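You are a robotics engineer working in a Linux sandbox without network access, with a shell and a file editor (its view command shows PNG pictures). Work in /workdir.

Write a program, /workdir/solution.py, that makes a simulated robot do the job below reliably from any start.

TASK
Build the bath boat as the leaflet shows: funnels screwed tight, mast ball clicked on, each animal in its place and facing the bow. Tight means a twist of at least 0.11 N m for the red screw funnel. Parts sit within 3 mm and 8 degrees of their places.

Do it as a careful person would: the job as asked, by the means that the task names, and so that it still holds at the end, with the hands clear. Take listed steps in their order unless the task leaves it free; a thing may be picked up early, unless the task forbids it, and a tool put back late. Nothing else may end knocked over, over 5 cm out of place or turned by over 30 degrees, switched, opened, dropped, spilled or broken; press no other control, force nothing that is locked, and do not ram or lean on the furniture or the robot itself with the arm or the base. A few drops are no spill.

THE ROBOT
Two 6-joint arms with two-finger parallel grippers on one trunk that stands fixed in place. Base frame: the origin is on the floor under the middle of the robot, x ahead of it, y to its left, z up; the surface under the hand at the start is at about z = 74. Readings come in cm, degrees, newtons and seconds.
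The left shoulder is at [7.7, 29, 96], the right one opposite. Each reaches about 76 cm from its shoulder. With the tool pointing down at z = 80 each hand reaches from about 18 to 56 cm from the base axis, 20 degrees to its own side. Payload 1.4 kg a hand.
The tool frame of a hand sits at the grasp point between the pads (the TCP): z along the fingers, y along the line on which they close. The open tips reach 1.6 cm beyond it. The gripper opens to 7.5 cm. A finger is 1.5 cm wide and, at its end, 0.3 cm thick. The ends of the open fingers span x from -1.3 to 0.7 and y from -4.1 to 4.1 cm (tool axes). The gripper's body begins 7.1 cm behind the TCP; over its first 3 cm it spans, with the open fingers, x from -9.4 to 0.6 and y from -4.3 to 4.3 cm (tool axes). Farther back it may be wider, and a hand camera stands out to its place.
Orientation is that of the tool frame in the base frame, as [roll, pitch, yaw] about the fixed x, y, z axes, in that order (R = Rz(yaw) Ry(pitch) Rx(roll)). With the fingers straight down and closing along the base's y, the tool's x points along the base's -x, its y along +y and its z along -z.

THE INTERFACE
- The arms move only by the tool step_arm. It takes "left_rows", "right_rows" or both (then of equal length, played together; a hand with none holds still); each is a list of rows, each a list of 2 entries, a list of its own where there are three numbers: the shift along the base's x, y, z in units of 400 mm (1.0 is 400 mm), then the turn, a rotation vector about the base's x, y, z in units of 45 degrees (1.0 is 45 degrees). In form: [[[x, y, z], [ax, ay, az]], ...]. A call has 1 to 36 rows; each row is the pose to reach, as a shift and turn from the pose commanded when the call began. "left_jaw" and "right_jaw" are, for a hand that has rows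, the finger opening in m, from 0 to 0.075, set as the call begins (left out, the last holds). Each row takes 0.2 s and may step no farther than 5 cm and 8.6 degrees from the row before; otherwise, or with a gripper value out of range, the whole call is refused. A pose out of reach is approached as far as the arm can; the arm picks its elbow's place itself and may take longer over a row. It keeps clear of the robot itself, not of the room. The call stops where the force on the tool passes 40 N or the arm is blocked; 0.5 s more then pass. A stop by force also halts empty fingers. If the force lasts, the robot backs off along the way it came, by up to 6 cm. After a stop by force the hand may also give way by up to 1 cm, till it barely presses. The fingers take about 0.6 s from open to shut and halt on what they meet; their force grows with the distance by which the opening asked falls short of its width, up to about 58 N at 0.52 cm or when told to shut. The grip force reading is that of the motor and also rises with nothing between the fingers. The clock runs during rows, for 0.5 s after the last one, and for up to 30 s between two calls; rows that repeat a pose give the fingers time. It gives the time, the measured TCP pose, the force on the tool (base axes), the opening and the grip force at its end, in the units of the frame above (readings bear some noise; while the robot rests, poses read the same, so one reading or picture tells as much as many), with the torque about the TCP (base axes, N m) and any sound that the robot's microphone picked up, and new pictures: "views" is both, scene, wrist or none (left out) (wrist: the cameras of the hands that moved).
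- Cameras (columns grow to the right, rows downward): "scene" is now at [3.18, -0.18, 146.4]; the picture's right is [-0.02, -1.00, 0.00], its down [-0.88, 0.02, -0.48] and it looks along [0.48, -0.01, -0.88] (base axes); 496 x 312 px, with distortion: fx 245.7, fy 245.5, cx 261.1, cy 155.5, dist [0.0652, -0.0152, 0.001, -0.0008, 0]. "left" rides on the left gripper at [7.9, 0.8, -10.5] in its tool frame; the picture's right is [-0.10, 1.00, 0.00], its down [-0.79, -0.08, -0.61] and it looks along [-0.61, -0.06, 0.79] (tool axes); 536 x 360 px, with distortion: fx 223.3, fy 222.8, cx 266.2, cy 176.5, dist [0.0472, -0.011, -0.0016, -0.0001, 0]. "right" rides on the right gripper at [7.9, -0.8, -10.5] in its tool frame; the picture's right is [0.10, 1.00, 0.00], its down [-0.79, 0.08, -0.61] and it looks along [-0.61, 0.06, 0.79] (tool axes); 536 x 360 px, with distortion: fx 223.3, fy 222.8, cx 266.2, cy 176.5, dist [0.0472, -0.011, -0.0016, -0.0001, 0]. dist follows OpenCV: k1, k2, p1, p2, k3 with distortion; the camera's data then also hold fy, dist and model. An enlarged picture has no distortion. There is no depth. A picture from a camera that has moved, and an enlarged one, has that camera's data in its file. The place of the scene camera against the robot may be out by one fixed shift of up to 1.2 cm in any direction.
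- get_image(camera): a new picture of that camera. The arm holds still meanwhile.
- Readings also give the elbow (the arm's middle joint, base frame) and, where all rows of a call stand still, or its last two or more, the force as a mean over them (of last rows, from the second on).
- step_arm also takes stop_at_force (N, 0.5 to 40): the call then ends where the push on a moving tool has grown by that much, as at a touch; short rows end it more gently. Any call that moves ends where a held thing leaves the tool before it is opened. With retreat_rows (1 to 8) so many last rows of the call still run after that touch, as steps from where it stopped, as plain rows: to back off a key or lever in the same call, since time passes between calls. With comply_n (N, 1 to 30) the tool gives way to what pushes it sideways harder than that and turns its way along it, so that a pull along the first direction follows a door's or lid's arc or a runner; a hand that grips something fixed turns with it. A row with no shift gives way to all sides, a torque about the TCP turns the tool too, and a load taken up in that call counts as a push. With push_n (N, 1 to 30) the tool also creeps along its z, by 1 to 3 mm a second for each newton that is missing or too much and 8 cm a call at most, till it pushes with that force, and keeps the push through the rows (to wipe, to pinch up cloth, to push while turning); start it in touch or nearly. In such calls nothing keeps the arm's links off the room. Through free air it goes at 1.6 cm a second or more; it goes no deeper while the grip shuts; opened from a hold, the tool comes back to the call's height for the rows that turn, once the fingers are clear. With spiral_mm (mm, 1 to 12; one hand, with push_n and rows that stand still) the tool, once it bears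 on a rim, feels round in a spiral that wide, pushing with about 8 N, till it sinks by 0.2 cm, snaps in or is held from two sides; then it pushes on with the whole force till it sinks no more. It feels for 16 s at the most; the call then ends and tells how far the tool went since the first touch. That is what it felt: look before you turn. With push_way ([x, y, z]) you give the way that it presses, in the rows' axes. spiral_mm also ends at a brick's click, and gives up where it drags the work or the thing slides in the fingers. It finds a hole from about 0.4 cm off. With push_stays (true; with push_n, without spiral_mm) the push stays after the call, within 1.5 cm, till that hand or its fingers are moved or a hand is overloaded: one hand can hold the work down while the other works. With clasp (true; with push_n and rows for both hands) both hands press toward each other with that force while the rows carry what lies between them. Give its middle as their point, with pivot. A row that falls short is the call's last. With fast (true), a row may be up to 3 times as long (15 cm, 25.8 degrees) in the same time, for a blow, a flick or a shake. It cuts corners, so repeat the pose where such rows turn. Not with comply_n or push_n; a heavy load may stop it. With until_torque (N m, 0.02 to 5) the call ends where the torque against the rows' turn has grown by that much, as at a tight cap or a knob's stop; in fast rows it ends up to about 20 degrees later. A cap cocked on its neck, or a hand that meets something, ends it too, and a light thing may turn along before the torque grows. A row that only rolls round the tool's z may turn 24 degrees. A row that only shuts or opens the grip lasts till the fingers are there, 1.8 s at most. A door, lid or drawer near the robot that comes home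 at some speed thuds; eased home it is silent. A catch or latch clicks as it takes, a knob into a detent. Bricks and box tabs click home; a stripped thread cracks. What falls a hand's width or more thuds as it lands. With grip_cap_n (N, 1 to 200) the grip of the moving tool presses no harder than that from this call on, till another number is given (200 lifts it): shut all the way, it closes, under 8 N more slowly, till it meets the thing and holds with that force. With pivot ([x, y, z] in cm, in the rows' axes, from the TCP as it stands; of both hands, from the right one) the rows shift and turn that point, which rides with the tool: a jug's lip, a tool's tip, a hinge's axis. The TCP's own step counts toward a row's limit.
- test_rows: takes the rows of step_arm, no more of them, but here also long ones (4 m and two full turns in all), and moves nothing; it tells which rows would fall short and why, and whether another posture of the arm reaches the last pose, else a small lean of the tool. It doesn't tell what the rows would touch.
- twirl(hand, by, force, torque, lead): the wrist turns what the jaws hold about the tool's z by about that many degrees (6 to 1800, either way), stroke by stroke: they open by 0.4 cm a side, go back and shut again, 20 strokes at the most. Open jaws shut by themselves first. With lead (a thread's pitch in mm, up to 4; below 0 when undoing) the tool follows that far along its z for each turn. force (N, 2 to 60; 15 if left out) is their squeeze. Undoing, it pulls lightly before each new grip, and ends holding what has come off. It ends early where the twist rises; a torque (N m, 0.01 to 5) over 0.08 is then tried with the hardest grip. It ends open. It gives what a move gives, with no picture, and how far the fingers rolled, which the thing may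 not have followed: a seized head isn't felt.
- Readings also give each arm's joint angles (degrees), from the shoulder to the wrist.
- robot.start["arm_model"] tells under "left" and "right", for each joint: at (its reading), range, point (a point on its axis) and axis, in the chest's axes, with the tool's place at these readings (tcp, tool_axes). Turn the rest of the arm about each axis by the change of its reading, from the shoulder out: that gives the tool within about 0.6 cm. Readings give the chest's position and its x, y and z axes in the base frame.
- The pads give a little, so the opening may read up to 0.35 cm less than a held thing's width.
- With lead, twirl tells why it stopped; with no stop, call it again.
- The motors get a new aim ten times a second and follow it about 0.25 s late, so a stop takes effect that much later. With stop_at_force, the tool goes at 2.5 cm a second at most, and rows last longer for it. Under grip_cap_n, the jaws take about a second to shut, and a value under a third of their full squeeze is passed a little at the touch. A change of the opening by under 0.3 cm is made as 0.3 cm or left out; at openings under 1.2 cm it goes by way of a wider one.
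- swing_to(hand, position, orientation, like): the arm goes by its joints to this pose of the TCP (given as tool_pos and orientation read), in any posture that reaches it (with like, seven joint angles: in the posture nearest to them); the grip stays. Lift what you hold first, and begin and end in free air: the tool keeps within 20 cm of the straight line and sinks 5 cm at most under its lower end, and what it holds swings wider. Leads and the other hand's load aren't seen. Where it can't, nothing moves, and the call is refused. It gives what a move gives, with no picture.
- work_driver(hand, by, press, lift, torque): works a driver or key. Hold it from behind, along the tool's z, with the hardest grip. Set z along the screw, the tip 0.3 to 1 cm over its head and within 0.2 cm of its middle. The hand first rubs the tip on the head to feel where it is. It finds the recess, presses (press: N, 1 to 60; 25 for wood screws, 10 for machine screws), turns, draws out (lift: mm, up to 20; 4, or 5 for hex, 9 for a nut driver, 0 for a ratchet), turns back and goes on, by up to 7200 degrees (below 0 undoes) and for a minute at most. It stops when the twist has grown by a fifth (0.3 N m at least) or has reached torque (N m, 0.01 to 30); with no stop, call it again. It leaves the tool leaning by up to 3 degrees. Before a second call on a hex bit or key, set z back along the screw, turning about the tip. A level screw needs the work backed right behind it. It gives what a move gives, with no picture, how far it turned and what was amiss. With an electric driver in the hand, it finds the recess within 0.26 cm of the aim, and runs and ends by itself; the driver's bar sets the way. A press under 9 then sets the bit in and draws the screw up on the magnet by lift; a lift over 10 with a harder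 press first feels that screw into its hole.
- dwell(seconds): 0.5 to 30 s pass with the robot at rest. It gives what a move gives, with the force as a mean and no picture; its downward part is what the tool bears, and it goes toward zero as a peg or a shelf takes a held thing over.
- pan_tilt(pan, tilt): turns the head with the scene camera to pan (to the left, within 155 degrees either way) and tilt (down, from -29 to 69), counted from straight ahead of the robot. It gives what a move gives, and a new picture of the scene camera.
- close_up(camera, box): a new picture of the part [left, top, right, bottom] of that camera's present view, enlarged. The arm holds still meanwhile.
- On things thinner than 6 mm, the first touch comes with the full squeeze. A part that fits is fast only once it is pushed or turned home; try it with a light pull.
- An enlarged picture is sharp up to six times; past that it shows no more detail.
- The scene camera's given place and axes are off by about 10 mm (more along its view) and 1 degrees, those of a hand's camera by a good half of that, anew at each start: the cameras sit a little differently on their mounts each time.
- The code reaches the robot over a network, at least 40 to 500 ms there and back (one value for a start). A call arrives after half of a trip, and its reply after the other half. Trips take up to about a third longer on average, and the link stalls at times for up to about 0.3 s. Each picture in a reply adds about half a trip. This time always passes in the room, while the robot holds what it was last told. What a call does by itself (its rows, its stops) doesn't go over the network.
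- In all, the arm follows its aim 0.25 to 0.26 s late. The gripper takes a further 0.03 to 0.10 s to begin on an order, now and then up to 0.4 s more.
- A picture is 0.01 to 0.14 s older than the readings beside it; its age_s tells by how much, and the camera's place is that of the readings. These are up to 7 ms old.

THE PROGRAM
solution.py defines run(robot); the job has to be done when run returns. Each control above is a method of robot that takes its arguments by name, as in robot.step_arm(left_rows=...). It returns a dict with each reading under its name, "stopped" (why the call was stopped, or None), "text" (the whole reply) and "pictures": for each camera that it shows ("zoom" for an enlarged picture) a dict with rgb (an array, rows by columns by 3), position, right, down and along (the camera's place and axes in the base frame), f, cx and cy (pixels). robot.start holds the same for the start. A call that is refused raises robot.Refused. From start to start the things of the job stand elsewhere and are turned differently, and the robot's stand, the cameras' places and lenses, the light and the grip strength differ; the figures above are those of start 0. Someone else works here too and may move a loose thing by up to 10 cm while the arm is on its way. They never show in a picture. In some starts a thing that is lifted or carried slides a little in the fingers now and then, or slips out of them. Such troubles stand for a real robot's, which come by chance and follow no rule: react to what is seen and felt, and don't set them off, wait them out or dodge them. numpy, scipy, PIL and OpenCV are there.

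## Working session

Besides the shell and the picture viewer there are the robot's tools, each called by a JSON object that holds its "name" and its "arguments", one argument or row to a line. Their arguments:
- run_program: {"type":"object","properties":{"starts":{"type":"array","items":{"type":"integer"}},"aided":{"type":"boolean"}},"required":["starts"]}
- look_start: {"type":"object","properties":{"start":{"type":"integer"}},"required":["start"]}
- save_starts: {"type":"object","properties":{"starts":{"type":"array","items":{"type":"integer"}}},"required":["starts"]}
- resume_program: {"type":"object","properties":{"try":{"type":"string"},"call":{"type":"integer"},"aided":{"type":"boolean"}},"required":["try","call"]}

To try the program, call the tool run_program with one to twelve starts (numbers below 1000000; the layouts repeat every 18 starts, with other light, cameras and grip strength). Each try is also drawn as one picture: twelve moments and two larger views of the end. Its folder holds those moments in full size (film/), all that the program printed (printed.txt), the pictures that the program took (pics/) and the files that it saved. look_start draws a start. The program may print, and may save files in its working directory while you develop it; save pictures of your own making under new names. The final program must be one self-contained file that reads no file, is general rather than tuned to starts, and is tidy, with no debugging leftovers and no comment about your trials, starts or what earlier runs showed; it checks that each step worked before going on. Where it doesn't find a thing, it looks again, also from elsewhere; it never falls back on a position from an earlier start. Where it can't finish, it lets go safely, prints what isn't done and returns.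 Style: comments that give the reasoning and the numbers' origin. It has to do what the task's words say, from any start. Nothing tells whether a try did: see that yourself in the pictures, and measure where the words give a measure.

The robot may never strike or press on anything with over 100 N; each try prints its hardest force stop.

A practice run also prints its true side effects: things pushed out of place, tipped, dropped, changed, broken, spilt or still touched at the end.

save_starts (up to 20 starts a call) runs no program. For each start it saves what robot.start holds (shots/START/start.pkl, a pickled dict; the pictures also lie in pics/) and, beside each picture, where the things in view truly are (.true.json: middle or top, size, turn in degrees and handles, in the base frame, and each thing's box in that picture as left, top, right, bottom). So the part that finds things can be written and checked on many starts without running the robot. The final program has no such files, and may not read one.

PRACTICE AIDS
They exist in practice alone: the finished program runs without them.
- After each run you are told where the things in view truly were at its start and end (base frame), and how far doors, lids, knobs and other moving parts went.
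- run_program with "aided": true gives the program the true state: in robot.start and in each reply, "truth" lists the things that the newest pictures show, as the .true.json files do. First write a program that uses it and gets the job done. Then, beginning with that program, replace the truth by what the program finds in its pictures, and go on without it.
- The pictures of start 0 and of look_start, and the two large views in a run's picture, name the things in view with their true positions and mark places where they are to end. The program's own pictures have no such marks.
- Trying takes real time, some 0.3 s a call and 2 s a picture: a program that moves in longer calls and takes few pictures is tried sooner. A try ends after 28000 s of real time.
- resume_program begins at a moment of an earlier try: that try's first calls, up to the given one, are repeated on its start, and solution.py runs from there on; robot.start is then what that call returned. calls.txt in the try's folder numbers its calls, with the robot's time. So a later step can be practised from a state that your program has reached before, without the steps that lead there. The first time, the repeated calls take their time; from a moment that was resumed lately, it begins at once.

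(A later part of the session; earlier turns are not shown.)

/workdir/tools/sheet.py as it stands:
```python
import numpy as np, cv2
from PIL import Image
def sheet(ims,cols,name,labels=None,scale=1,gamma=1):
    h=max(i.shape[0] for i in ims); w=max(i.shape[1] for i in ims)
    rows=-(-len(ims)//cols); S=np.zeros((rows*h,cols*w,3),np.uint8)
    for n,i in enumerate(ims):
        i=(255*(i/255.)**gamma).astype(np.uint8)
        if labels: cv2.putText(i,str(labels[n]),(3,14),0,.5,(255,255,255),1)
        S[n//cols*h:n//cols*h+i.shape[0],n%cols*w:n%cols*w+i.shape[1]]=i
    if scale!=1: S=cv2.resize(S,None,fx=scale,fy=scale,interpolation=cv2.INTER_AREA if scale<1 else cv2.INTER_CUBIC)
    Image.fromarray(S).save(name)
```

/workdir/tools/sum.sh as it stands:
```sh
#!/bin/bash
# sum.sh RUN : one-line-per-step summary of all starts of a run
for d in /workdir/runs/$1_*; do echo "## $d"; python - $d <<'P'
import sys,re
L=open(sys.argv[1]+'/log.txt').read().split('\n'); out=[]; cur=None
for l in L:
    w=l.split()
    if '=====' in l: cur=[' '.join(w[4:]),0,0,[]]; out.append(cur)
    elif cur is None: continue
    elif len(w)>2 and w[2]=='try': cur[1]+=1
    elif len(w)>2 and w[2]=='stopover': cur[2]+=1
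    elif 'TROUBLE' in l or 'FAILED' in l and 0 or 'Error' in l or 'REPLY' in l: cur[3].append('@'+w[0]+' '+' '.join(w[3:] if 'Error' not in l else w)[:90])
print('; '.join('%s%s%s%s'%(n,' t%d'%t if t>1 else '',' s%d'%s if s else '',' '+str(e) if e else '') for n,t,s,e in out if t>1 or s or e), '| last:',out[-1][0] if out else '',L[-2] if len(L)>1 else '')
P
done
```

{"name": "run_program", "arguments": {
  "starts": [258,259,260,261,262,263,264,265,266,267,268,269]
}}

```text
start 258: the program ran to its end; ended at 2406 s after 1524 calls; force stops 0; side effects: none; picture: runs/045_start258/film.png
truly, at the start (base frame, cm): blue boat hull middle [68.9, -3.7, 80.1], turned 5.0 degrees; steel ballast bar middle [45.8, 17.7, 74.8], turned 117.0 degrees; red paddle wheel middle [34.8, 21.2, 76.1], turned -168.0 degrees; cream boat deck middle [37.6, -1.2, 75.4], turned -87.0 degrees; white boat cabin middle [49.4, 32.9, 76.0], turned 6.0 degrees; green cabin roof middle [61.6, 25.9, 74.5], turned 60.0 degrees; brown boat mast middle [54.8, -41.4, 80.3], turned -116.0 degrees; striped lifebuoy middle [68.4, -39.7, 74.6], turned 166.0 degrees; striped lifebuoy middle [43.0, -26.0, 74.6], turned 90.0 degrees; yellow pennant middle [43.8, -33.3, 75.5], turned 24.0 degrees; giraffe body middle [50.0, -52.6, 77.4], turned -162.0 degrees; giraffe head middle [36.3, -28.2, 75.8], turned 119.0 degrees; lion body middle [56.4, -27.6, 76.3], turned 6.0 degrees; lion head middle [56.9, -48.6, 75.8], turned -34.0 degrees; fox body middle [76.3, -27.2, 76.3], turned -169.0 degrees; fox head middle [67.7, -23.6, 75.7], turned -79.0 degrees
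truly, at the end (base frame, cm): blue boat hull middle [34.4, -2.9, 80.1], turned -91.0 degrees; red paddle wheel middle [34.7, 11.7, 77.3], turned 89.0 degrees; cream boat deck middle [34.3, -5.1, 79.9], turned -92.0 degrees; white boat cabin middle [34.6, 2.4, 81.9], turned -91.0 degrees; green cabin roof middle [34.6, 2.3, 84.4], turned -91.0 degrees; brown boat mast middle [34.2, -9.9, 85.2], turned -76.0 degrees; striped lifebuoy middle [34.2, -9.7, 82.3], turned -64.0 degrees; striped lifebuoy middle [34.1, -9.7, 81.1], turned 42.0 degrees; yellow pennant middle [34.2, -8.5, 88.9], turned -92.0 degrees; giraffe body middle [34.0, -14.8, 82.3], turned 89.0 degrees; giraffe head middle [33.9, -15.2, 86.7], turned -92.0 degrees; lion body middle [31.5, -5.1, 81.2], turned 178.0 degrees; lion head middle [31.5, -5.2, 84.5], turned -92.0 degrees; fox body middle [37.1, -5.3, 81.2], turned 178.0 degrees; fox head middle [37.1, -5.7, 84.4], turned -92.0 degrees; red screw funnel middle [34.5, -0.3, 86.7], turned 152.0 degrees
Looking and trying again, since the ballast doesn't find its place.
BUILT

start 259: the program ran to its end; ended at 2839 s after 1489 calls; force stops 0; side effects: none; picture: runs/045_start259/film.png
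truly, at the start (base frame, cm): blue boat hull middle [54.1, 4.8, 80.1], turned -90.0 degrees; steel ballast bar middle [38.0, 29.5, 74.8], turned -2.0 degrees; red paddle wheel middle [33.1, 39.3, 76.1], turned -7.0 degrees; cream boat deck middle [37.3, 5.0, 75.4], turned -90.0 degrees; white boat cabin middle [52.7, 30.1, 76.0], turned 138.0 degrees; green cabin roof middle [56.2, 56.1, 74.5], turned 72.0 degrees; brown boat mast middle [47.2, -28.7, 80.3], turned -119.0 degrees; striped lifebuoy middle [40.4, -18.1, 74.6], turned 140.0 degrees; striped lifebuoy middle [71.3, 4.6, 74.6], turned 93.0 degrees; yellow pennant middle [71.0, -14.1, 75.5], turned 78.0 degrees; giraffe body middle [46.8, -20.7, 77.4], turned 146.0 degrees; giraffe head middle [68.7, -35.6, 75.8], turned 81.0 degrees; lion body middle [40.5, -26.7, 76.3], turned -21.0 degrees; lion head middle [57.0, -24.8, 75.8], turned -137.0 degrees; fox body middle [50.3, -34.6, 76.3], turned -19.0 degrees; fox head middle [31.6, -26.4, 75.7], turned -147.0 degrees
truly, at the end (base frame, cm): blue boat hull middle [34.8, -0.5, 80.1], turned -96.0 degrees; red paddle wheel middle [36.4, 14.0, 77.3], turned -96.0 degrees; cream boat deck middle [34.6, -2.7, 79.9], turned -96.0 degrees; white boat cabin middle [35.3, 4.7, 81.9], turned 84.0 degrees; green cabin roof middle [35.4, 4.7, 84.4], turned -96.0 degrees; brown boat mast middle [34.1, -7.4, 85.2], turned -77.0 degrees; striped lifebuoy middle [34.0, -7.4, 81.1], turned 176.0 degrees; striped lifebuoy middle [34.0, -7.3, 82.3], turned -96.0 degrees; yellow pennant middle [34.3, -6.0, 88.9], turned -95.0 degrees; giraffe body middle [33.5, -12.3, 82.3], turned 84.0 degrees; giraffe head middle [33.5, -12.7, 86.7], turned -96.0 degrees; lion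 body middle [31.8, -2.4, 81.2], turned 174.0 degrees; lion head middle [31.8, -2.5, 84.5], turned -96.0 degrees; fox body middle [37.4, -3.0, 81.2], turned -96.0 degrees; fox head middle [37.4, -3.5, 84.4], turned -96.0 degrees; red screw funnel middle [35.6, 7.4, 86.7], turned -71.0 degrees
Looking and trying again, since something has been moved.
Looking and trying again, since something has been moved.
Looking and trying again, since the giraffe head isn't in the fingers.
BUILT

start 260: the program ran to its end; ended at 2479 s after 1343 calls; force stops 0; side effects: none; picture: runs/045_start260/film.png
truly, at the start (base frame, cm): blue boat hull middle [64.3, 2.7, 80.1], turned -2.0 degrees; steel ballast bar middle [54.9, 38.0, 74.8], turned 69.0 degrees; red paddle wheel middle [27.6, 27.8, 76.1], turned 56.0 degrees; cream boat deck middle [32.5, 2.8, 75.4], turned -89.0 degrees; white boat cabin middle [38.8, 43.5, 76.0], turned 27.0 degrees; green cabin roof middle [52.9, 21.6, 74.5], turned -142.0 degrees; brown boat mast middle [37.1, -33.2, 80.3], turned -99.0 degrees; striped lifebuoy middle [32.8, -17.0, 74.6], turned -100.0 degrees; striped lifebuoy middle [31.0, -25.2, 74.6], turned 163.0 degrees; yellow pennant middle [47.4, -30.4, 75.5], turned 130.0 degrees; giraffe body middle [56.1, -8.3, 77.4], turned -39.0 degrees; giraffe head middle [45.0, -18.0, 75.8], turned -173.0 degrees; lion body middle [62.6, -37.0, 76.3], turned 119.0 degrees; lion head middle [55.3, -33.8, 75.8], turned 11.0 degrees; fox body middle [53.3, -15.6, 76.3], turned 30.0 degrees; fox head middle [38.2, -43.1, 75.7], turned -171.0 degrees
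truly, at the end (base frame, cm): blue boat hull middle [35.1, 3.0, 80.1], turned -99.0 degrees; red paddle wheel middle [37.1, 17.5, 77.3], turned -99.0 degrees; cream boat deck middle [34.8, 0.8, 79.9], turned -99.0 degrees; white boat cabin middle [35.9, 8.2, 81.9], turned -98.0 degrees; green cabin roof middle [35.8, 8.2, 84.4], turned 81.0 degrees; brown boat mast middle [34.1, -4.0, 85.2], turned -63.0 degrees; striped lifebuoy middle [34.2, -4.0, 82.3], turned 86.0 degrees; striped lifebuoy middle [34.2, -4.1, 81.1], turned 93.0 degrees; yellow pennant middle [34.3, -2.6, 88.9], turned -98.0 degrees; giraffe body middle [33.4, -8.8, 82.3], turned 171.0 degrees; giraffe head middle [33.3, -9.2, 86.7], turned -99.0 degrees; lion body middle [32.0, 1.0, 81.2], turned -9.0 degrees; lion head middle [31.9, 0.9, 84.5], turned -99.0 degrees; fox body middle [37.6, 0.2, 81.2], turned 81.0 degrees; fox head middle [37.5, -0.3, 84.4], turned -98.0 degrees; red screw funnel middle [35.5, 5.5, 86.7], turned 177.0 degrees
Looking and trying again, since the ballast isn't seated.
BUILT

start 261: the program ran to its end; ended at 2519 s after 1495 calls; force stops 0; side effects: none; picture: runs/045_start261/film.png
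truly, at the start (base frame, cm): blue boat hull middle [53.8, -16.2, 80.1], turned -90.0 degrees; steel ballast bar middle [34.9, 6.5, 74.8], turned -162.0 degrees; red paddle wheel middle [49.4, 8.1, 76.1], turned 105.0 degrees; cream boat deck middle [37.0, -14.8, 75.4], turned -88.0 degrees; white boat cabin middle [45.6, 25.2, 76.0], turned -104.0 degrees; green cabin roof middle [36.3, 18.3, 74.5], turned 97.0 degrees; brown boat mast middle [42.2, -52.1, 80.3], turned -76.0 degrees; striped lifebuoy middle [60.2, -61.1, 74.6], turned -62.0 degrees; striped lifebuoy middle [47.8, -43.6, 74.6], turned -2.0 degrees; yellow pennant middle [59.0, -39.7, 75.5], turned 80.0 degrees; giraffe body middle [40.9, -35.2, 77.4], turned -103.0 degrees; giraffe head middle [67.7, -9.1, 75.8], turned 48.0 degrees; lion body middle [47.8, -51.2, 76.3], turned 176.0 degrees; lion head middle [66.3, -24.5, 75.8], turned 80.0 degrees; fox body middle [45.1, -60.0, 76.3], turned 24.0 degrees; fox head middle [55.0, -45.7, 75.7], turned 9.0 degrees
truly, at the end (base frame, cm): blue boat hull middle [34.9, -13.3, 80.1], turned -90.0 degrees; red paddle wheel middle [34.9, 1.2, 77.3], turned 90.0 degrees; cream boat deck middle [35.0, -15.6, 79.9], turned -90.0 degrees; white boat cabin middle [34.9, -8.1, 81.9], turned 90.0 degrees; green cabin roof middle [34.9, -8.1, 84.4], turned 90.0 degrees; brown boat mast middle [34.9, -20.5, 85.2], turned -31.0 degrees; striped lifebuoy middle [34.8, -20.5, 82.3], turned -167.0 degrees; striped lifebuoy middle [34.8, -20.4, 81.1], turned -109.0 degrees; yellow pennant middle [34.9, -19.1, 88.9], turned -89.0 degrees; giraffe body middle [35.0, -25.3, 82.3], turned -179.0 degrees; giraffe head middle [35.1, -25.7, 86.7], turned -89.0 degrees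; lion body middle [32.1, -15.8, 81.2], turned 90.0 degrees; lion head middle [32.2, -15.9, 84.5], turned -90.0 degrees; fox body middle [37.7, -15.7, 81.2], turned -180.0 degrees; fox head middle [37.7, -16.1, 84.4], turned -91.0 degrees; red screw funnel middle [34.9, -5.4, 86.7], turned -148.0 degrees
Looking and trying again, since the deck isn't where it was.
Looking and trying again, since the funnel isn't where it was put.
BUILT

start 262: the program ran to its end; ended at 2205 s after 1348 calls; force stops 0; side effects: none; picture: runs/045_start262/film.png
truly, at the start (base frame, cm): blue boat hull middle [64.3, -9.7, 80.1], turned 21.0 degrees; steel ballast bar middle [59.3, 29.6, 74.8], turned -169.0 degrees; red paddle wheel middle [41.4, 30.6, 76.1], turned 85.0 degrees; cream boat deck middle [32.9, -0.5, 75.4], turned -85.0 degrees; white boat cabin middle [48.5, 7.7, 76.0], turned -159.0 degrees; green cabin roof middle [51.3, 19.4, 74.5], turned -1.0 degrees; brown boat mast middle [41.7, -45.7, 80.3], turned -127.0 degrees; striped lifebuoy middle [34.7, -21.9, 74.6], turned 31.0 degrees; striped lifebuoy middle [34.7, -43.6, 74.6], turned -17.0 degrees; yellow pennant middle [67.3, -36.6, 75.5], turned 90.0 degrees; giraffe body middle [41.1, -27.1, 77.4], turned 123.0 degrees; giraffe head middle [26.1, -25.1, 75.8], turned 17.0 degrees; lion body middle [56.0, -30.8, 76.3], turned 77.0 degrees; lion head middle [41.3, -21.3, 75.8], turned 66.0 degrees; fox body middle [48.8, -27.6, 76.3], turned -75.0 degrees; fox head middle [55.5, -38.0, 75.7], turned -138.0 degrees
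truly, at the end (base frame, cm): blue boat hull middle [33.2, -0.9, 80.1], turned -101.0 degrees; red paddle wheel middle [35.8, 13.3, 77.3], turned -101.0 degrees; cream boat deck middle [32.8, -3.1, 79.9], turned -101.0 degrees; white boat cabin middle [34.2, 4.3, 81.9], turned 79.0 degrees; green cabin roof middle [34.3, 4.3, 84.4], turned -101.0 degrees; brown boat mast middle [31.8, -7.8, 85.2], turned -78.0 degrees; striped lifebuoy middle [31.7, -7.8, 82.3], turned 66.0 degrees; yellow pennant middle [32.1, -6.5, 88.9], turned -101.0 degrees; giraffe body middle [30.9, -12.7, 82.3], turned 79.0 degrees; giraffe head middle [30.9, -13.1, 86.7], turned -101.0 degrees; lion body middle [30.0, -2.7, 81.2], turned -11.0 degrees; lion head middle [29.9, -2.9, 84.5], turned -101.0 degrees; fox body middle [35.6, -3.7, 81.2], turned 169.0 degrees; fox head middle [35.5, -4.2, 84.4], turned -101.0 degrees; red screw funnel middle [34.7, 6.9, 86.7], turned 52.0 degrees; red screw funnel middle [33.7, 1.6, 86.7], turned 19.0 degrees
Looking and trying again, since the ball isn't where it was.
BUILT

start 263: the program ran to its end; ended at 2385 s after 1355 calls; force stops 0; side effects: none; picture: runs/045_start263/film.png
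truly, at the start (base frame, cm): blue boat hull middle [66.9, -10.2, 80.1], turned -21.0 degrees; steel ballast bar middle [56.1, 7.7, 74.8], turned 67.0 degrees; red paddle wheel middle [33.9, 24.3, 76.1], turned 51.0 degrees; cream boat deck middle [41.4, -7.2, 75.4], turned -91.0 degrees; white boat cabin middle [52.4, 34.9, 76.0], turned -166.0 degrees; green cabin roof middle [47.4, 16.3, 74.5], turned -20.0 degrees; brown boat mast middle [51.0, -48.0, 80.3], turned -129.0 degrees; striped lifebuoy middle [40.9, -25.9, 74.6], turned -2.0 degrees; striped lifebuoy middle [40.4, -33.2, 74.6], turned -24.0 degrees; yellow pennant middle [62.6, -45.8, 75.5], turned -37.0 degrees; giraffe body middle [57.9, -33.0, 77.4], turned -88.0 degrees; giraffe head middle [35.7, -51.1, 75.8], turned -49.0 degrees; lion body middle [37.4, -42.2, 76.3], turned -79.0 degrees; lion head middle [71.3, -26.7, 75.8], turned 98.0 degrees; fox body middle [50.8, -31.9, 76.3], turned -145.0 degrees; fox head middle [67.2, -33.6, 75.7], turned -57.0 degrees
truly, at the end (base frame, cm): blue boat hull middle [35.0, -9.8, 80.1], turned -89.0 degrees; red paddle wheel middle [34.7, 4.8, 77.3], turned -89.0 degrees; cream boat deck middle [35.1, -12.0, 79.9], turned -89.0 degrees; white boat cabin middle [35.0, -4.6, 81.9], turned 91.0 degrees; green cabin roof middle [35.0, -4.6, 84.4], turned -89.0 degrees; brown boat mast middle [35.1, -16.9, 85.2], turned -38.0 degrees; striped lifebuoy middle [35.1, -16.9, 82.3], turned -15.0 degrees; striped lifebuoy middle [35.1, -16.9, 81.1], turned -51.0 degrees; yellow pennant middle [35.2, -15.5, 88.9], turned -89.0 degrees; giraffe body middle [35.2, -21.7, 82.3], turned 1.0 degrees; giraffe head middle [35.2, -22.1, 86.7], turned -89.0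 degrees; lion body middle [32.3, -12.2, 81.2], turned -88.0 degrees; lion head middle [32.3, -12.4, 84.5], turned -89.0 degrees; fox body middle [37.9, -12.0, 81.2], turned -89.0 degrees; fox head middle [38.0, -12.5, 84.4], turned -89.0 degrees; red screw funnel middle [34.9, -1.8, 86.7], turned 38.0 degrees
BUILT

start 264: the program ran to its end; ended at 2765 s after 1428 calls; force stops 0; side effects: none; picture: runs/045_start264/film.png
truly, at the start (base frame, cm): blue boat hull middle [66.4, -3.4, 80.1], turned 16.0 degrees; steel ballast bar middle [51.3, 12.4, 74.8], turned -159.0 degrees; red paddle wheel middle [42.7, 24.7, 76.1], turned -79.0 degrees; cream boat deck middle [38.5, -1.6, 75.4], turned -92.0 degrees; white boat cabin middle [61.6, 20.0, 76.0], turned -9.0 degrees; green cabin roof middle [42.6, 38.8, 74.5], turned 8.0 degrees; brown boat mast middle [44.5, -33.3, 80.3], turned -71.0 degrees; striped lifebuoy middle [48.7, -21.7, 74.6], turned 142.0 degrees; striped lifebuoy middle [53.2, -34.4, 74.6], turned 96.0 degrees; yellow pennant middle [51.0, -41.4, 75.5], turned 52.0 degrees; giraffe body middle [37.8, -33.8, 77.4], turned -84.0 degrees; giraffe head middle [67.9, -36.2, 75.8], turned -56.0 degrees; lion body middle [39.4, -26.2, 76.3], turned -48.0 degrees; lion head middle [60.3, -39.9, 75.8], turned -57.0 degrees; fox body middle [51.5, -48.0, 76.3], turned -21.0 degrees; fox head middle [60.9, -19.7, 75.7], turned 70.0 degrees
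truly, at the end (base frame, cm): blue boat hull middle [36.8, -0.6, 80.1], turned -99.0 degrees; red paddle wheel middle [38.9, 13.8, 77.3], turned -99.0 degrees; cream boat deck middle [36.5, -2.8, 79.9], turned -99.0 degrees; white boat cabin middle [37.6, 4.6, 81.9], turned -99.0 degrees; green cabin roof middle [37.6, 4.6, 84.4], turned -99.0 degrees; brown boat mast middle [35.7, -7.5, 85.2], turned -35.0 degrees; striped lifebuoy middle [35.7, -7.5, 82.3], turned -62.0 degrees; yellow pennant middle [35.9, -6.2, 88.9], turned -99.0 degrees; giraffe body middle [35.0, -12.4, 82.3], turned -98.0 degrees; giraffe head middle [34.9, -12.7, 86.7], turned -97.0 degrees; lion body middle [33.7, -2.5, 81.2], turned 171.0 degrees; lion head middle [33.6, -2.7, 84.5], turned -100.0 degrees; fox body middle [39.3, -3.3, 81.2], turned 81.0 degrees; fox head middle [39.2, -3.7, 84.4], turned -100.0 degrees; red screw funnel middle [38.0, 7.2, 86.7], turned 148.0 degrees; red screw funnel middle [37.2, 1.9, 86.7], turned 47.0 degrees
Looking and trying again, since the ballast isn't where it was.
BUILT

start 265: the program ran to its end; ended at 2238 s after 1428 calls; force stops 0; side effects: none; picture: runs/045_start265/film.png
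truly, at the start (base frame, cm): blue boat hull middle [52.2, 3.7, 80.1], turned -87.0 degrees; steel ballast bar middle [37.3, 26.8, 74.8], turned -27.0 degrees; red paddle wheel middle [35.7, 35.7, 76.1], turned 179.0 degrees; cream boat deck middle [34.0, 4.5, 75.4], turned -100.0 degrees; white boat cabin middle [55.2, 31.2, 76.0], turned -94.0 degrees; green cabin roof middle [40.4, 53.4, 74.5], turned -163.0 degrees; brown boat mast middle [38.8, -34.1, 80.3], turned -91.0 degrees; striped lifebuoy middle [51.3, -20.5, 74.6], turned 78.0 degrees; striped lifebuoy middle [30.7, -23.1, 74.6], turned 178.0 degrees; yellow pennant middle [28.6, -38.9, 75.5], turned 5.0 degrees; giraffe body middle [30.0, -33.4, 77.4], turned 82.0 degrees; giraffe head middle [41.4, -17.7, 75.8], turned 11.0 degrees; lion body middle [71.3, -3.5, 76.3], turned -99.0 degrees; lion head middle [62.6, -28.4, 75.8], turned -5.0 degrees; fox body middle [40.6, -39.3, 76.3], turned 41.0 degrees; fox head middle [41.7, -27.9, 75.7], turned -128.0 degrees
truly, at the end (base frame, cm): blue boat hull middle [35.3, 0.9, 80.1], turned -89.0 degrees; red paddle wheel middle [35.1, 15.4, 77.3], turned 91.0 degrees; cream boat deck middle [35.3, -1.3, 79.9], turned -89.0 degrees; white boat cabin middle [35.2, 6.1, 81.9], turned 91.0 degrees; green cabin roof middle [35.2, 6.1, 84.4], turned 91.0 degrees; brown boat mast middle [35.4, -6.1, 85.2], turned -44.0 degrees; striped lifebuoy middle [35.4, -6.2, 82.3], turned 3.0 degrees; striped lifebuoy middle [35.4, -6.2, 81.1], turned 134.0 degrees; yellow pennant middle [35.4, -4.8, 88.9], turned -89.0 degrees; giraffe body middle [35.5, -11.0, 82.3], turned 2.0 degrees; giraffe head middle [35.5, -11.4, 86.7], turned -89.0 degrees; lion body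 middle [32.5, -1.4, 81.2], turned -178.0 degrees; lion head middle [32.5, -1.6, 84.5], turned -88.0 degrees; fox body middle [38.1, -1.3, 81.2], turned 2.0 degrees; fox head middle [38.1, -1.8, 84.4], turned -88.0 degrees; red screw funnel middle [35.2, 3.5, 86.7], turned 77.0 degrees
Looking and trying again, since something has been moved.
BUILT

start 266: the program ran to its end; ended at 2249 s after 1396 calls; force stops 0; side effects: none; picture: runs/045_start266/film.png
truly, at the start (base frame, cm): blue boat hull middle [58.7, 4.9, 80.1], turned -94.0 degrees; steel ballast bar middle [48.9, 37.7, 74.8], turned -88.0 degrees; red paddle wheel middle [40.1, 35.6, 76.1], turned 144.0 degrees; cream boat deck middle [42.8, 6.1, 75.4], turned -88.0 degrees; white boat cabin middle [68.8, 29.4, 76.0], turned -144.0 degrees; green cabin roof middle [40.2, 51.0, 74.5], turned 28.0 degrees; brown boat mast middle [38.8, -20.3, 80.3], turned -110.0 degrees; striped lifebuoy middle [31.8, -19.2, 74.6], turned 2.0 degrees; striped lifebuoy middle [54.1, -17.6, 74.6], turned 82.0 degrees; yellow pennant middle [36.4, -28.7, 75.5], turned 57.0 degrees; giraffe body middle [56.0, -42.3, 77.4], turned 51.0 degrees; giraffe head middle [56.8, -26.0, 75.8], turned 102.0 degrees; lion body middle [45.2, -18.4, 76.3], turned -163.0 degrees; lion head middle [34.1, -12.4, 75.8], turned 17.0 degrees; fox body middle [51.7, -34.6, 76.3], turned -98.0 degrees; fox head middle [61.7, -33.2, 75.7], turned -124.0 degrees
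truly, at the end (base frame, cm): blue boat hull middle [38.5, 4.1, 80.1], turned -90.0 degrees; red paddle wheel middle [38.6, 18.6, 77.3], turned 89.0 degrees; cream boat deck middle [38.4, 1.9, 79.9], turned -91.0 degrees; white boat cabin middle [38.5, 9.4, 81.9], turned 89.0 degrees; green cabin roof middle [38.5, 9.4, 84.4], turned -91.0 degrees; brown boat mast middle [38.4, -2.9, 85.2], turned -79.0 degrees; striped lifebuoy middle [38.5, -3.0, 81.1], turned -57.0 degrees; striped lifebuoy middle [38.4, -2.8, 82.3], turned 111.0 degrees; yellow pennant middle [38.4, -1.6, 88.9], turned -93.0 degrees; giraffe body middle [38.2, -7.8, 82.3], turned 89.0 degrees; giraffe head middle [38.2, -8.2, 86.7], turned -90.0 degrees; lion body middle [35.6, 1.8, 81.2], turned 179.0 degrees; lion head middle [35.6, 1.7, 84.5], turned -91.0 degrees; fox body middle [41.2, 1.8, 81.2], turned -92.0 degrees; fox head middle [41.2, 1.2, 84.4], turned -93.0 degrees; red screw funnel middle [38.5, 6.7, 86.7], turned 52.0 degrees
Looking and trying again, since the fox body isn't where it was.
Looking and trying again, since the pennant doesn't point aft.
BUILT

start 267: the program ran to its end; ended at 2532 s after 1557 calls; force stops 0; side effects: none; picture: runs/045_start267/film.png
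truly, at the start (base frame, cm): blue boat hull middle [53.8, 7.4, 80.1], turned -89.0 degrees; steel ballast bar middle [49.3, 47.1, 74.8], turned 123.0 degrees; red paddle wheel middle [36.1, 26.4, 76.1], turned 164.0 degrees; cream boat deck middle [38.6, 5.0, 75.4], turned -85.0 degrees; white boat cabin middle [64.5, 31.4, 76.0], turned 25.0 degrees; green cabin roof middle [49.3, 29.4, 74.5], turned -167.0 degrees; brown boat mast middle [40.0, -33.1, 80.3], turned -120.0 degrees; striped lifebuoy middle [69.7, 2.2, 74.6], turned 120.0 degrees; striped lifebuoy middle [43.6, -18.9, 74.6], turned 41.0 degrees; yellow pennant middle [67.3, -26.3, 75.5], turned 134.0 degrees; giraffe body middle [46.6, -25.3, 77.4], turned 90.0 degrees; giraffe head middle [57.1, -30.4, 75.8], turned -52.0 degrees; lion body middle [33.0, -29.7, 76.3], turned 13.0 degrees; lion head middle [33.5, -13.8, 75.8], turned -142.0 degrees; fox body middle [64.8, -15.2, 76.3], turned -10.0 degrees; fox head middle [65.0, 16.2, 75.7], turned 61.0 degrees
truly, at the end (base frame, cm): blue boat hull middle [37.6, 3.4, 80.1], turned -91.0 degrees; red paddle wheel middle [38.0, 18.0, 77.3], turned 89.0 degrees; cream boat deck middle [37.4, 1.2, 79.9], turned -92.0 degrees; white boat cabin middle [37.7, 8.7, 81.9], turned -92.0 degrees; green cabin roof middle [37.7, 8.7, 84.4], turned 88.0 degrees; brown boat mast middle [37.3, -3.6, 85.2], turned -78.0 degrees; striped lifebuoy middle [37.4, -3.5, 82.3], turned 9.0 degrees; striped lifebuoy middle [37.3, -3.5, 81.1], turned -35.0 degrees; yellow pennant middle [37.5, -2.2, 88.9], turned -96.0 degrees; giraffe body middle [37.2, -8.5, 82.3], turned -1.0 degrees; giraffe head middle [37.2, -8.9, 86.7], turned -91.0 degrees; lion body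 middle [34.6, 1.2, 81.2], turned -90.0 degrees; lion head middle [34.6, 1.1, 84.5], turned -90.0 degrees; fox body middle [40.3, 0.9, 81.2], turned -92.0 degrees; fox head middle [40.3, 0.4, 84.4], turned -92.0 degrees; red screw funnel middle [37.8, 11.3, 86.7], turned 178.0 degrees
Looking and trying again, since the ballast isn't seated.
Looking and trying again, since the lion body isn't where it was.
BUILT

start 268: the program ran to its end; ended at 2198 s after 1338 calls; force stops 0; side effects: none; picture: runs/045_start268/film.png
truly, at the start (base frame, cm): blue boat hull middle [54.1, -5.2, 80.1], turned -90.0 degrees; steel ballast bar middle [35.4, 19.3, 74.8], turned 38.0 degrees; red paddle wheel middle [40.8, 35.2, 76.1], turned -158.0 degrees; cream boat deck middle [38.4, -3.0, 75.4], turned 97.0 degrees; white boat cabin middle [57.1, 25.5, 76.0], turned -111.0 degrees; green cabin roof middle [47.5, 20.6, 74.5], turned 82.0 degrees; brown boat mast middle [48.1, -40.6, 80.3], turned -117.0 degrees; striped lifebuoy middle [49.2, -26.9, 74.6], turned 74.0 degrees; striped lifebuoy middle [57.2, -48.7, 74.6], turned 29.0 degrees; yellow pennant middle [42.0, -26.1, 75.5], turned 120.0 degrees; giraffe body middle [42.3, -31.8, 77.4], turned 173.0 degrees; giraffe head middle [35.2, -43.3, 75.8], turned -109.0 degrees; lion body middle [66.7, -28.6, 76.3], turned 37.0 degrees; lion head middle [67.5, -21.4, 75.8], turned 36.0 degrees; fox body middle [48.7, -49.7, 76.3], turned 148.0 degrees; fox head middle [58.4, -26.3, 75.7], turned 118.0 degrees
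truly, at the end (base frame, cm): blue boat hull middle [35.8, -1.0, 80.1], turned -96.0 degrees; red paddle wheel middle [37.3, 13.5, 77.3], turned 85.0 degrees; cream boat deck middle [35.6, -3.1, 79.9], turned -96.0 degrees; white boat cabin middle [36.4, 4.3, 81.9], turned -96.0 degrees; green cabin roof middle [36.4, 4.2, 84.4], turned 84.0 degrees; brown boat mast middle [35.1, -7.9, 85.2], turned -77.0 degrees; striped lifebuoy middle [35.1, -7.9, 81.1], turned -95.0 degrees; striped lifebuoy middle [35.1, -7.9, 82.3], turned 117.0 degrees; yellow pennant middle [35.2, -6.5, 88.9], turned -95.0 degrees; giraffe body middle [34.6, -12.8, 82.3], turned 85.0 degrees; giraffe head middle [34.6, -13.1, 86.7], turned -95.0 degrees; lion body middle [32.8, -3.0, 81.2], turned -95.0 degrees; lion head middle [32.8, -3.1, 84.5], turned -95.0 degrees; fox body middle [38.4, -3.5, 81.2], turned -96.0 degrees; fox head middle [38.3, -4.0, 84.4], turned -96.0 degrees; red screw funnel middle [36.6, 6.9, 86.7], turned -90.0 degrees
BUILT

start 269: the program ran to its end; ended at 2462 s after 1349 calls; force stops 0; side effects: none; picture: runs/045_start269/film.png
truly, at the start (base frame, cm): blue boat hull middle [55.3, -5.2, 80.1], turned -98.0 degrees; steel ballast bar middle [37.0, 23.7, 74.8], turned 107.0 degrees; red paddle wheel middle [47.4, 40.6, 76.1], turned 56.0 degrees; cream boat deck middle [36.3, -4.8, 75.4], turned -85.0 degrees; white boat cabin middle [54.5, 19.7, 76.0], turned 35.0 degrees; green cabin roof middle [43.9, 20.5, 74.5], turned -90.0 degrees; brown boat mast middle [45.4, -45.2, 80.3], turned -79.0 degrees; striped lifebuoy middle [30.5, -38.2, 74.6], turned 164.0 degrees; striped lifebuoy middle [54.7, -55.6, 74.6],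 turned 97.0 degrees; yellow pennant middle [38.1, -24.4, 75.5], turned 159.0 degrees; giraffe body middle [51.1, -41.5, 77.4], turned -37.0 degrees; giraffe head middle [56.5, -29.1, 75.8], turned -123.0 degrees; lion body middle [45.1, -52.0, 76.3], turned 139.0 degrees; lion head middle [38.1, -41.4, 75.8], turned 23.0 degrees; fox body middle [73.1, -35.0, 76.3], turned 179.0 degrees; fox head middle [76.2, -23.2, 75.7], turned -119.0 degrees
truly, at the end (base frame, cm): blue boat hull middle [33.6, 0.5, 80.1], turned -93.0 degrees; red paddle wheel middle [34.2, 15.0, 77.3], turned -93.0 degrees; cream boat deck middle [33.4, -1.7, 79.9], turned -93.0 degrees; white boat cabin middle [33.8, 5.7, 81.9], turned -93.0 degrees; green cabin roof middle [33.9, 5.7, 84.4], turned -93.0 degrees; brown boat mast middle [33.2, -6.5, 85.2], turned -19.0 degrees; striped lifebuoy middle [33.3, -6.4, 82.3], turned 130.0 degrees; yellow pennant middle [33.4, -5.1, 88.9], turned -93.0 degrees; giraffe body middle [33.0, -11.4, 82.3], turned -93.0 degrees; giraffe head middle [33.0, -11.8, 86.7], turned -93.0 degrees; lion body middle [30.6, -1.7, 81.2], turned -3.0 degrees; lion head middle [30.6, -1.9, 84.5], turned -93.0 degrees; fox body middle [36.3, -2.0, 81.2], turned 177.0 degrees; fox head middle [36.3, -2.5, 84.4], turned -93.0 degrees; red screw funnel middle [33.9, 8.4, 86.7], turned 70.0 degrees; red screw funnel middle [33.7, 3.0, 86.7], turned 6.0 degrees
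Looking and trying again, since the roof isn't where it was.
BUILT
```

```bash
cd /workdir && python tools/ends.py 045 && tools/sum.sh 045 | cut -c1-500
```

```text
## /workdir/runs/045_start258
hull s1; ballast t15 s1 ["@324 the ballast doesn't find its place"]; ball t2 ['@1110 heard: snap']; lion body s1; fox body s1; lion head t3 s1; fox head s1 | last: end 1524 2406 end, real 2460 s
## /workdir/runs/045_start259
ballast t11; deck t3; funnel s1; buoy s1 ['@938 something has been moved']; pennant s1 ['@1018 something has been moved']; ball ['@1131 heard: snap']; lion body s1; giraffe head s1 ["@1297 the giraffe head isn't in the fingers"] | last: end 1489 2839 end, real 2718 s
## /workdir/runs/045_start260
ballast t6 ["@251 the ballast isn't seated"]; deck t2; ball ['@980 heard: snap']; lion body s1; fox body t2; lion head s1; fox head t2 | last: end 1343 2479 end, real 2406 s
## /workdir/runs/045_start261
hull ["@123 the deck isn't where it was"]; funnel s1; funnel s1 ["@645 the funnel isn't where it was put"]; buoy s1; ball s1 ['@1087 heard: snap']; lion body s1; giraffe head s1; lion head s1 | last: end 1495 2518 end, real 2406 s
## /workdir/runs/045_start262
hull s1; ballast s1; pennant s1; ball ["@1002 the ball isn't where it was", '@1056 heard: snap'] | last: end 1348 2205 end, real 2218 s
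## /workdir/runs/045_start263
ballast t2; funnel t2; ball ['@982 heard: snap']; lion body s1; lion head s1; fox head t2 s1 | last: end 1355 2385 end, real 2388 s
## /workdir/runs/045_start264
hull s1; ballast t5 ["@244 the ballast isn't where it was"]; deck t3; ball t2 ['@1024 heard: snap']; lion body t2 s1; giraffe head s1; lion head s1; fox head s1 | last: end 1428 2764 end, real 2592 s
## /workdir/runs/045_start265
ballast t11; roof ['@395 something has been moved']; buoy t2; ball t3 ['@1065 heard: snap']; lion body s1; fox body t4; lion head s1 | last: end 1428 2238 end, real 2271 s
## /workdir/runs/045_start266
ballast t2; cabin s1; mast t2; ball ['@995 heard: snap']; lion body s1; fox body ["@1120 the fox body isn't where it was"]; lion head s1; fox head s1; end ["@1358 the pennant doesn't point aft"] | last: end 1396 2249 end, real 2226 s
## /workdir/runs/045_start267
ballast t9 ["@262 the ballast isn't seated"]; buoy s1; pennant t10; ball t4 ['@1101 heard: snap']; giraffe body t2; lion body t2 s2 ["@1185 the lion body isn't where it was"]; fox body s1; lion head s1 | last: end 1557 2532 end, real 2532 s
## /workdir/runs/045_start268
ballast t2; ball ['@980 heard: snap']; lion body s1; fox body t2; lion head s1 | last: end 1338 2198 end, real 2173 s
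## /workdir/runs/045_start269
roof ["@347 the roof isn't where it was"]; ball ['@969 heard: snap']; lion body s1; fox body s1; fox head t3 s1 | last: end 1349 2462 end, real 2344 s
```

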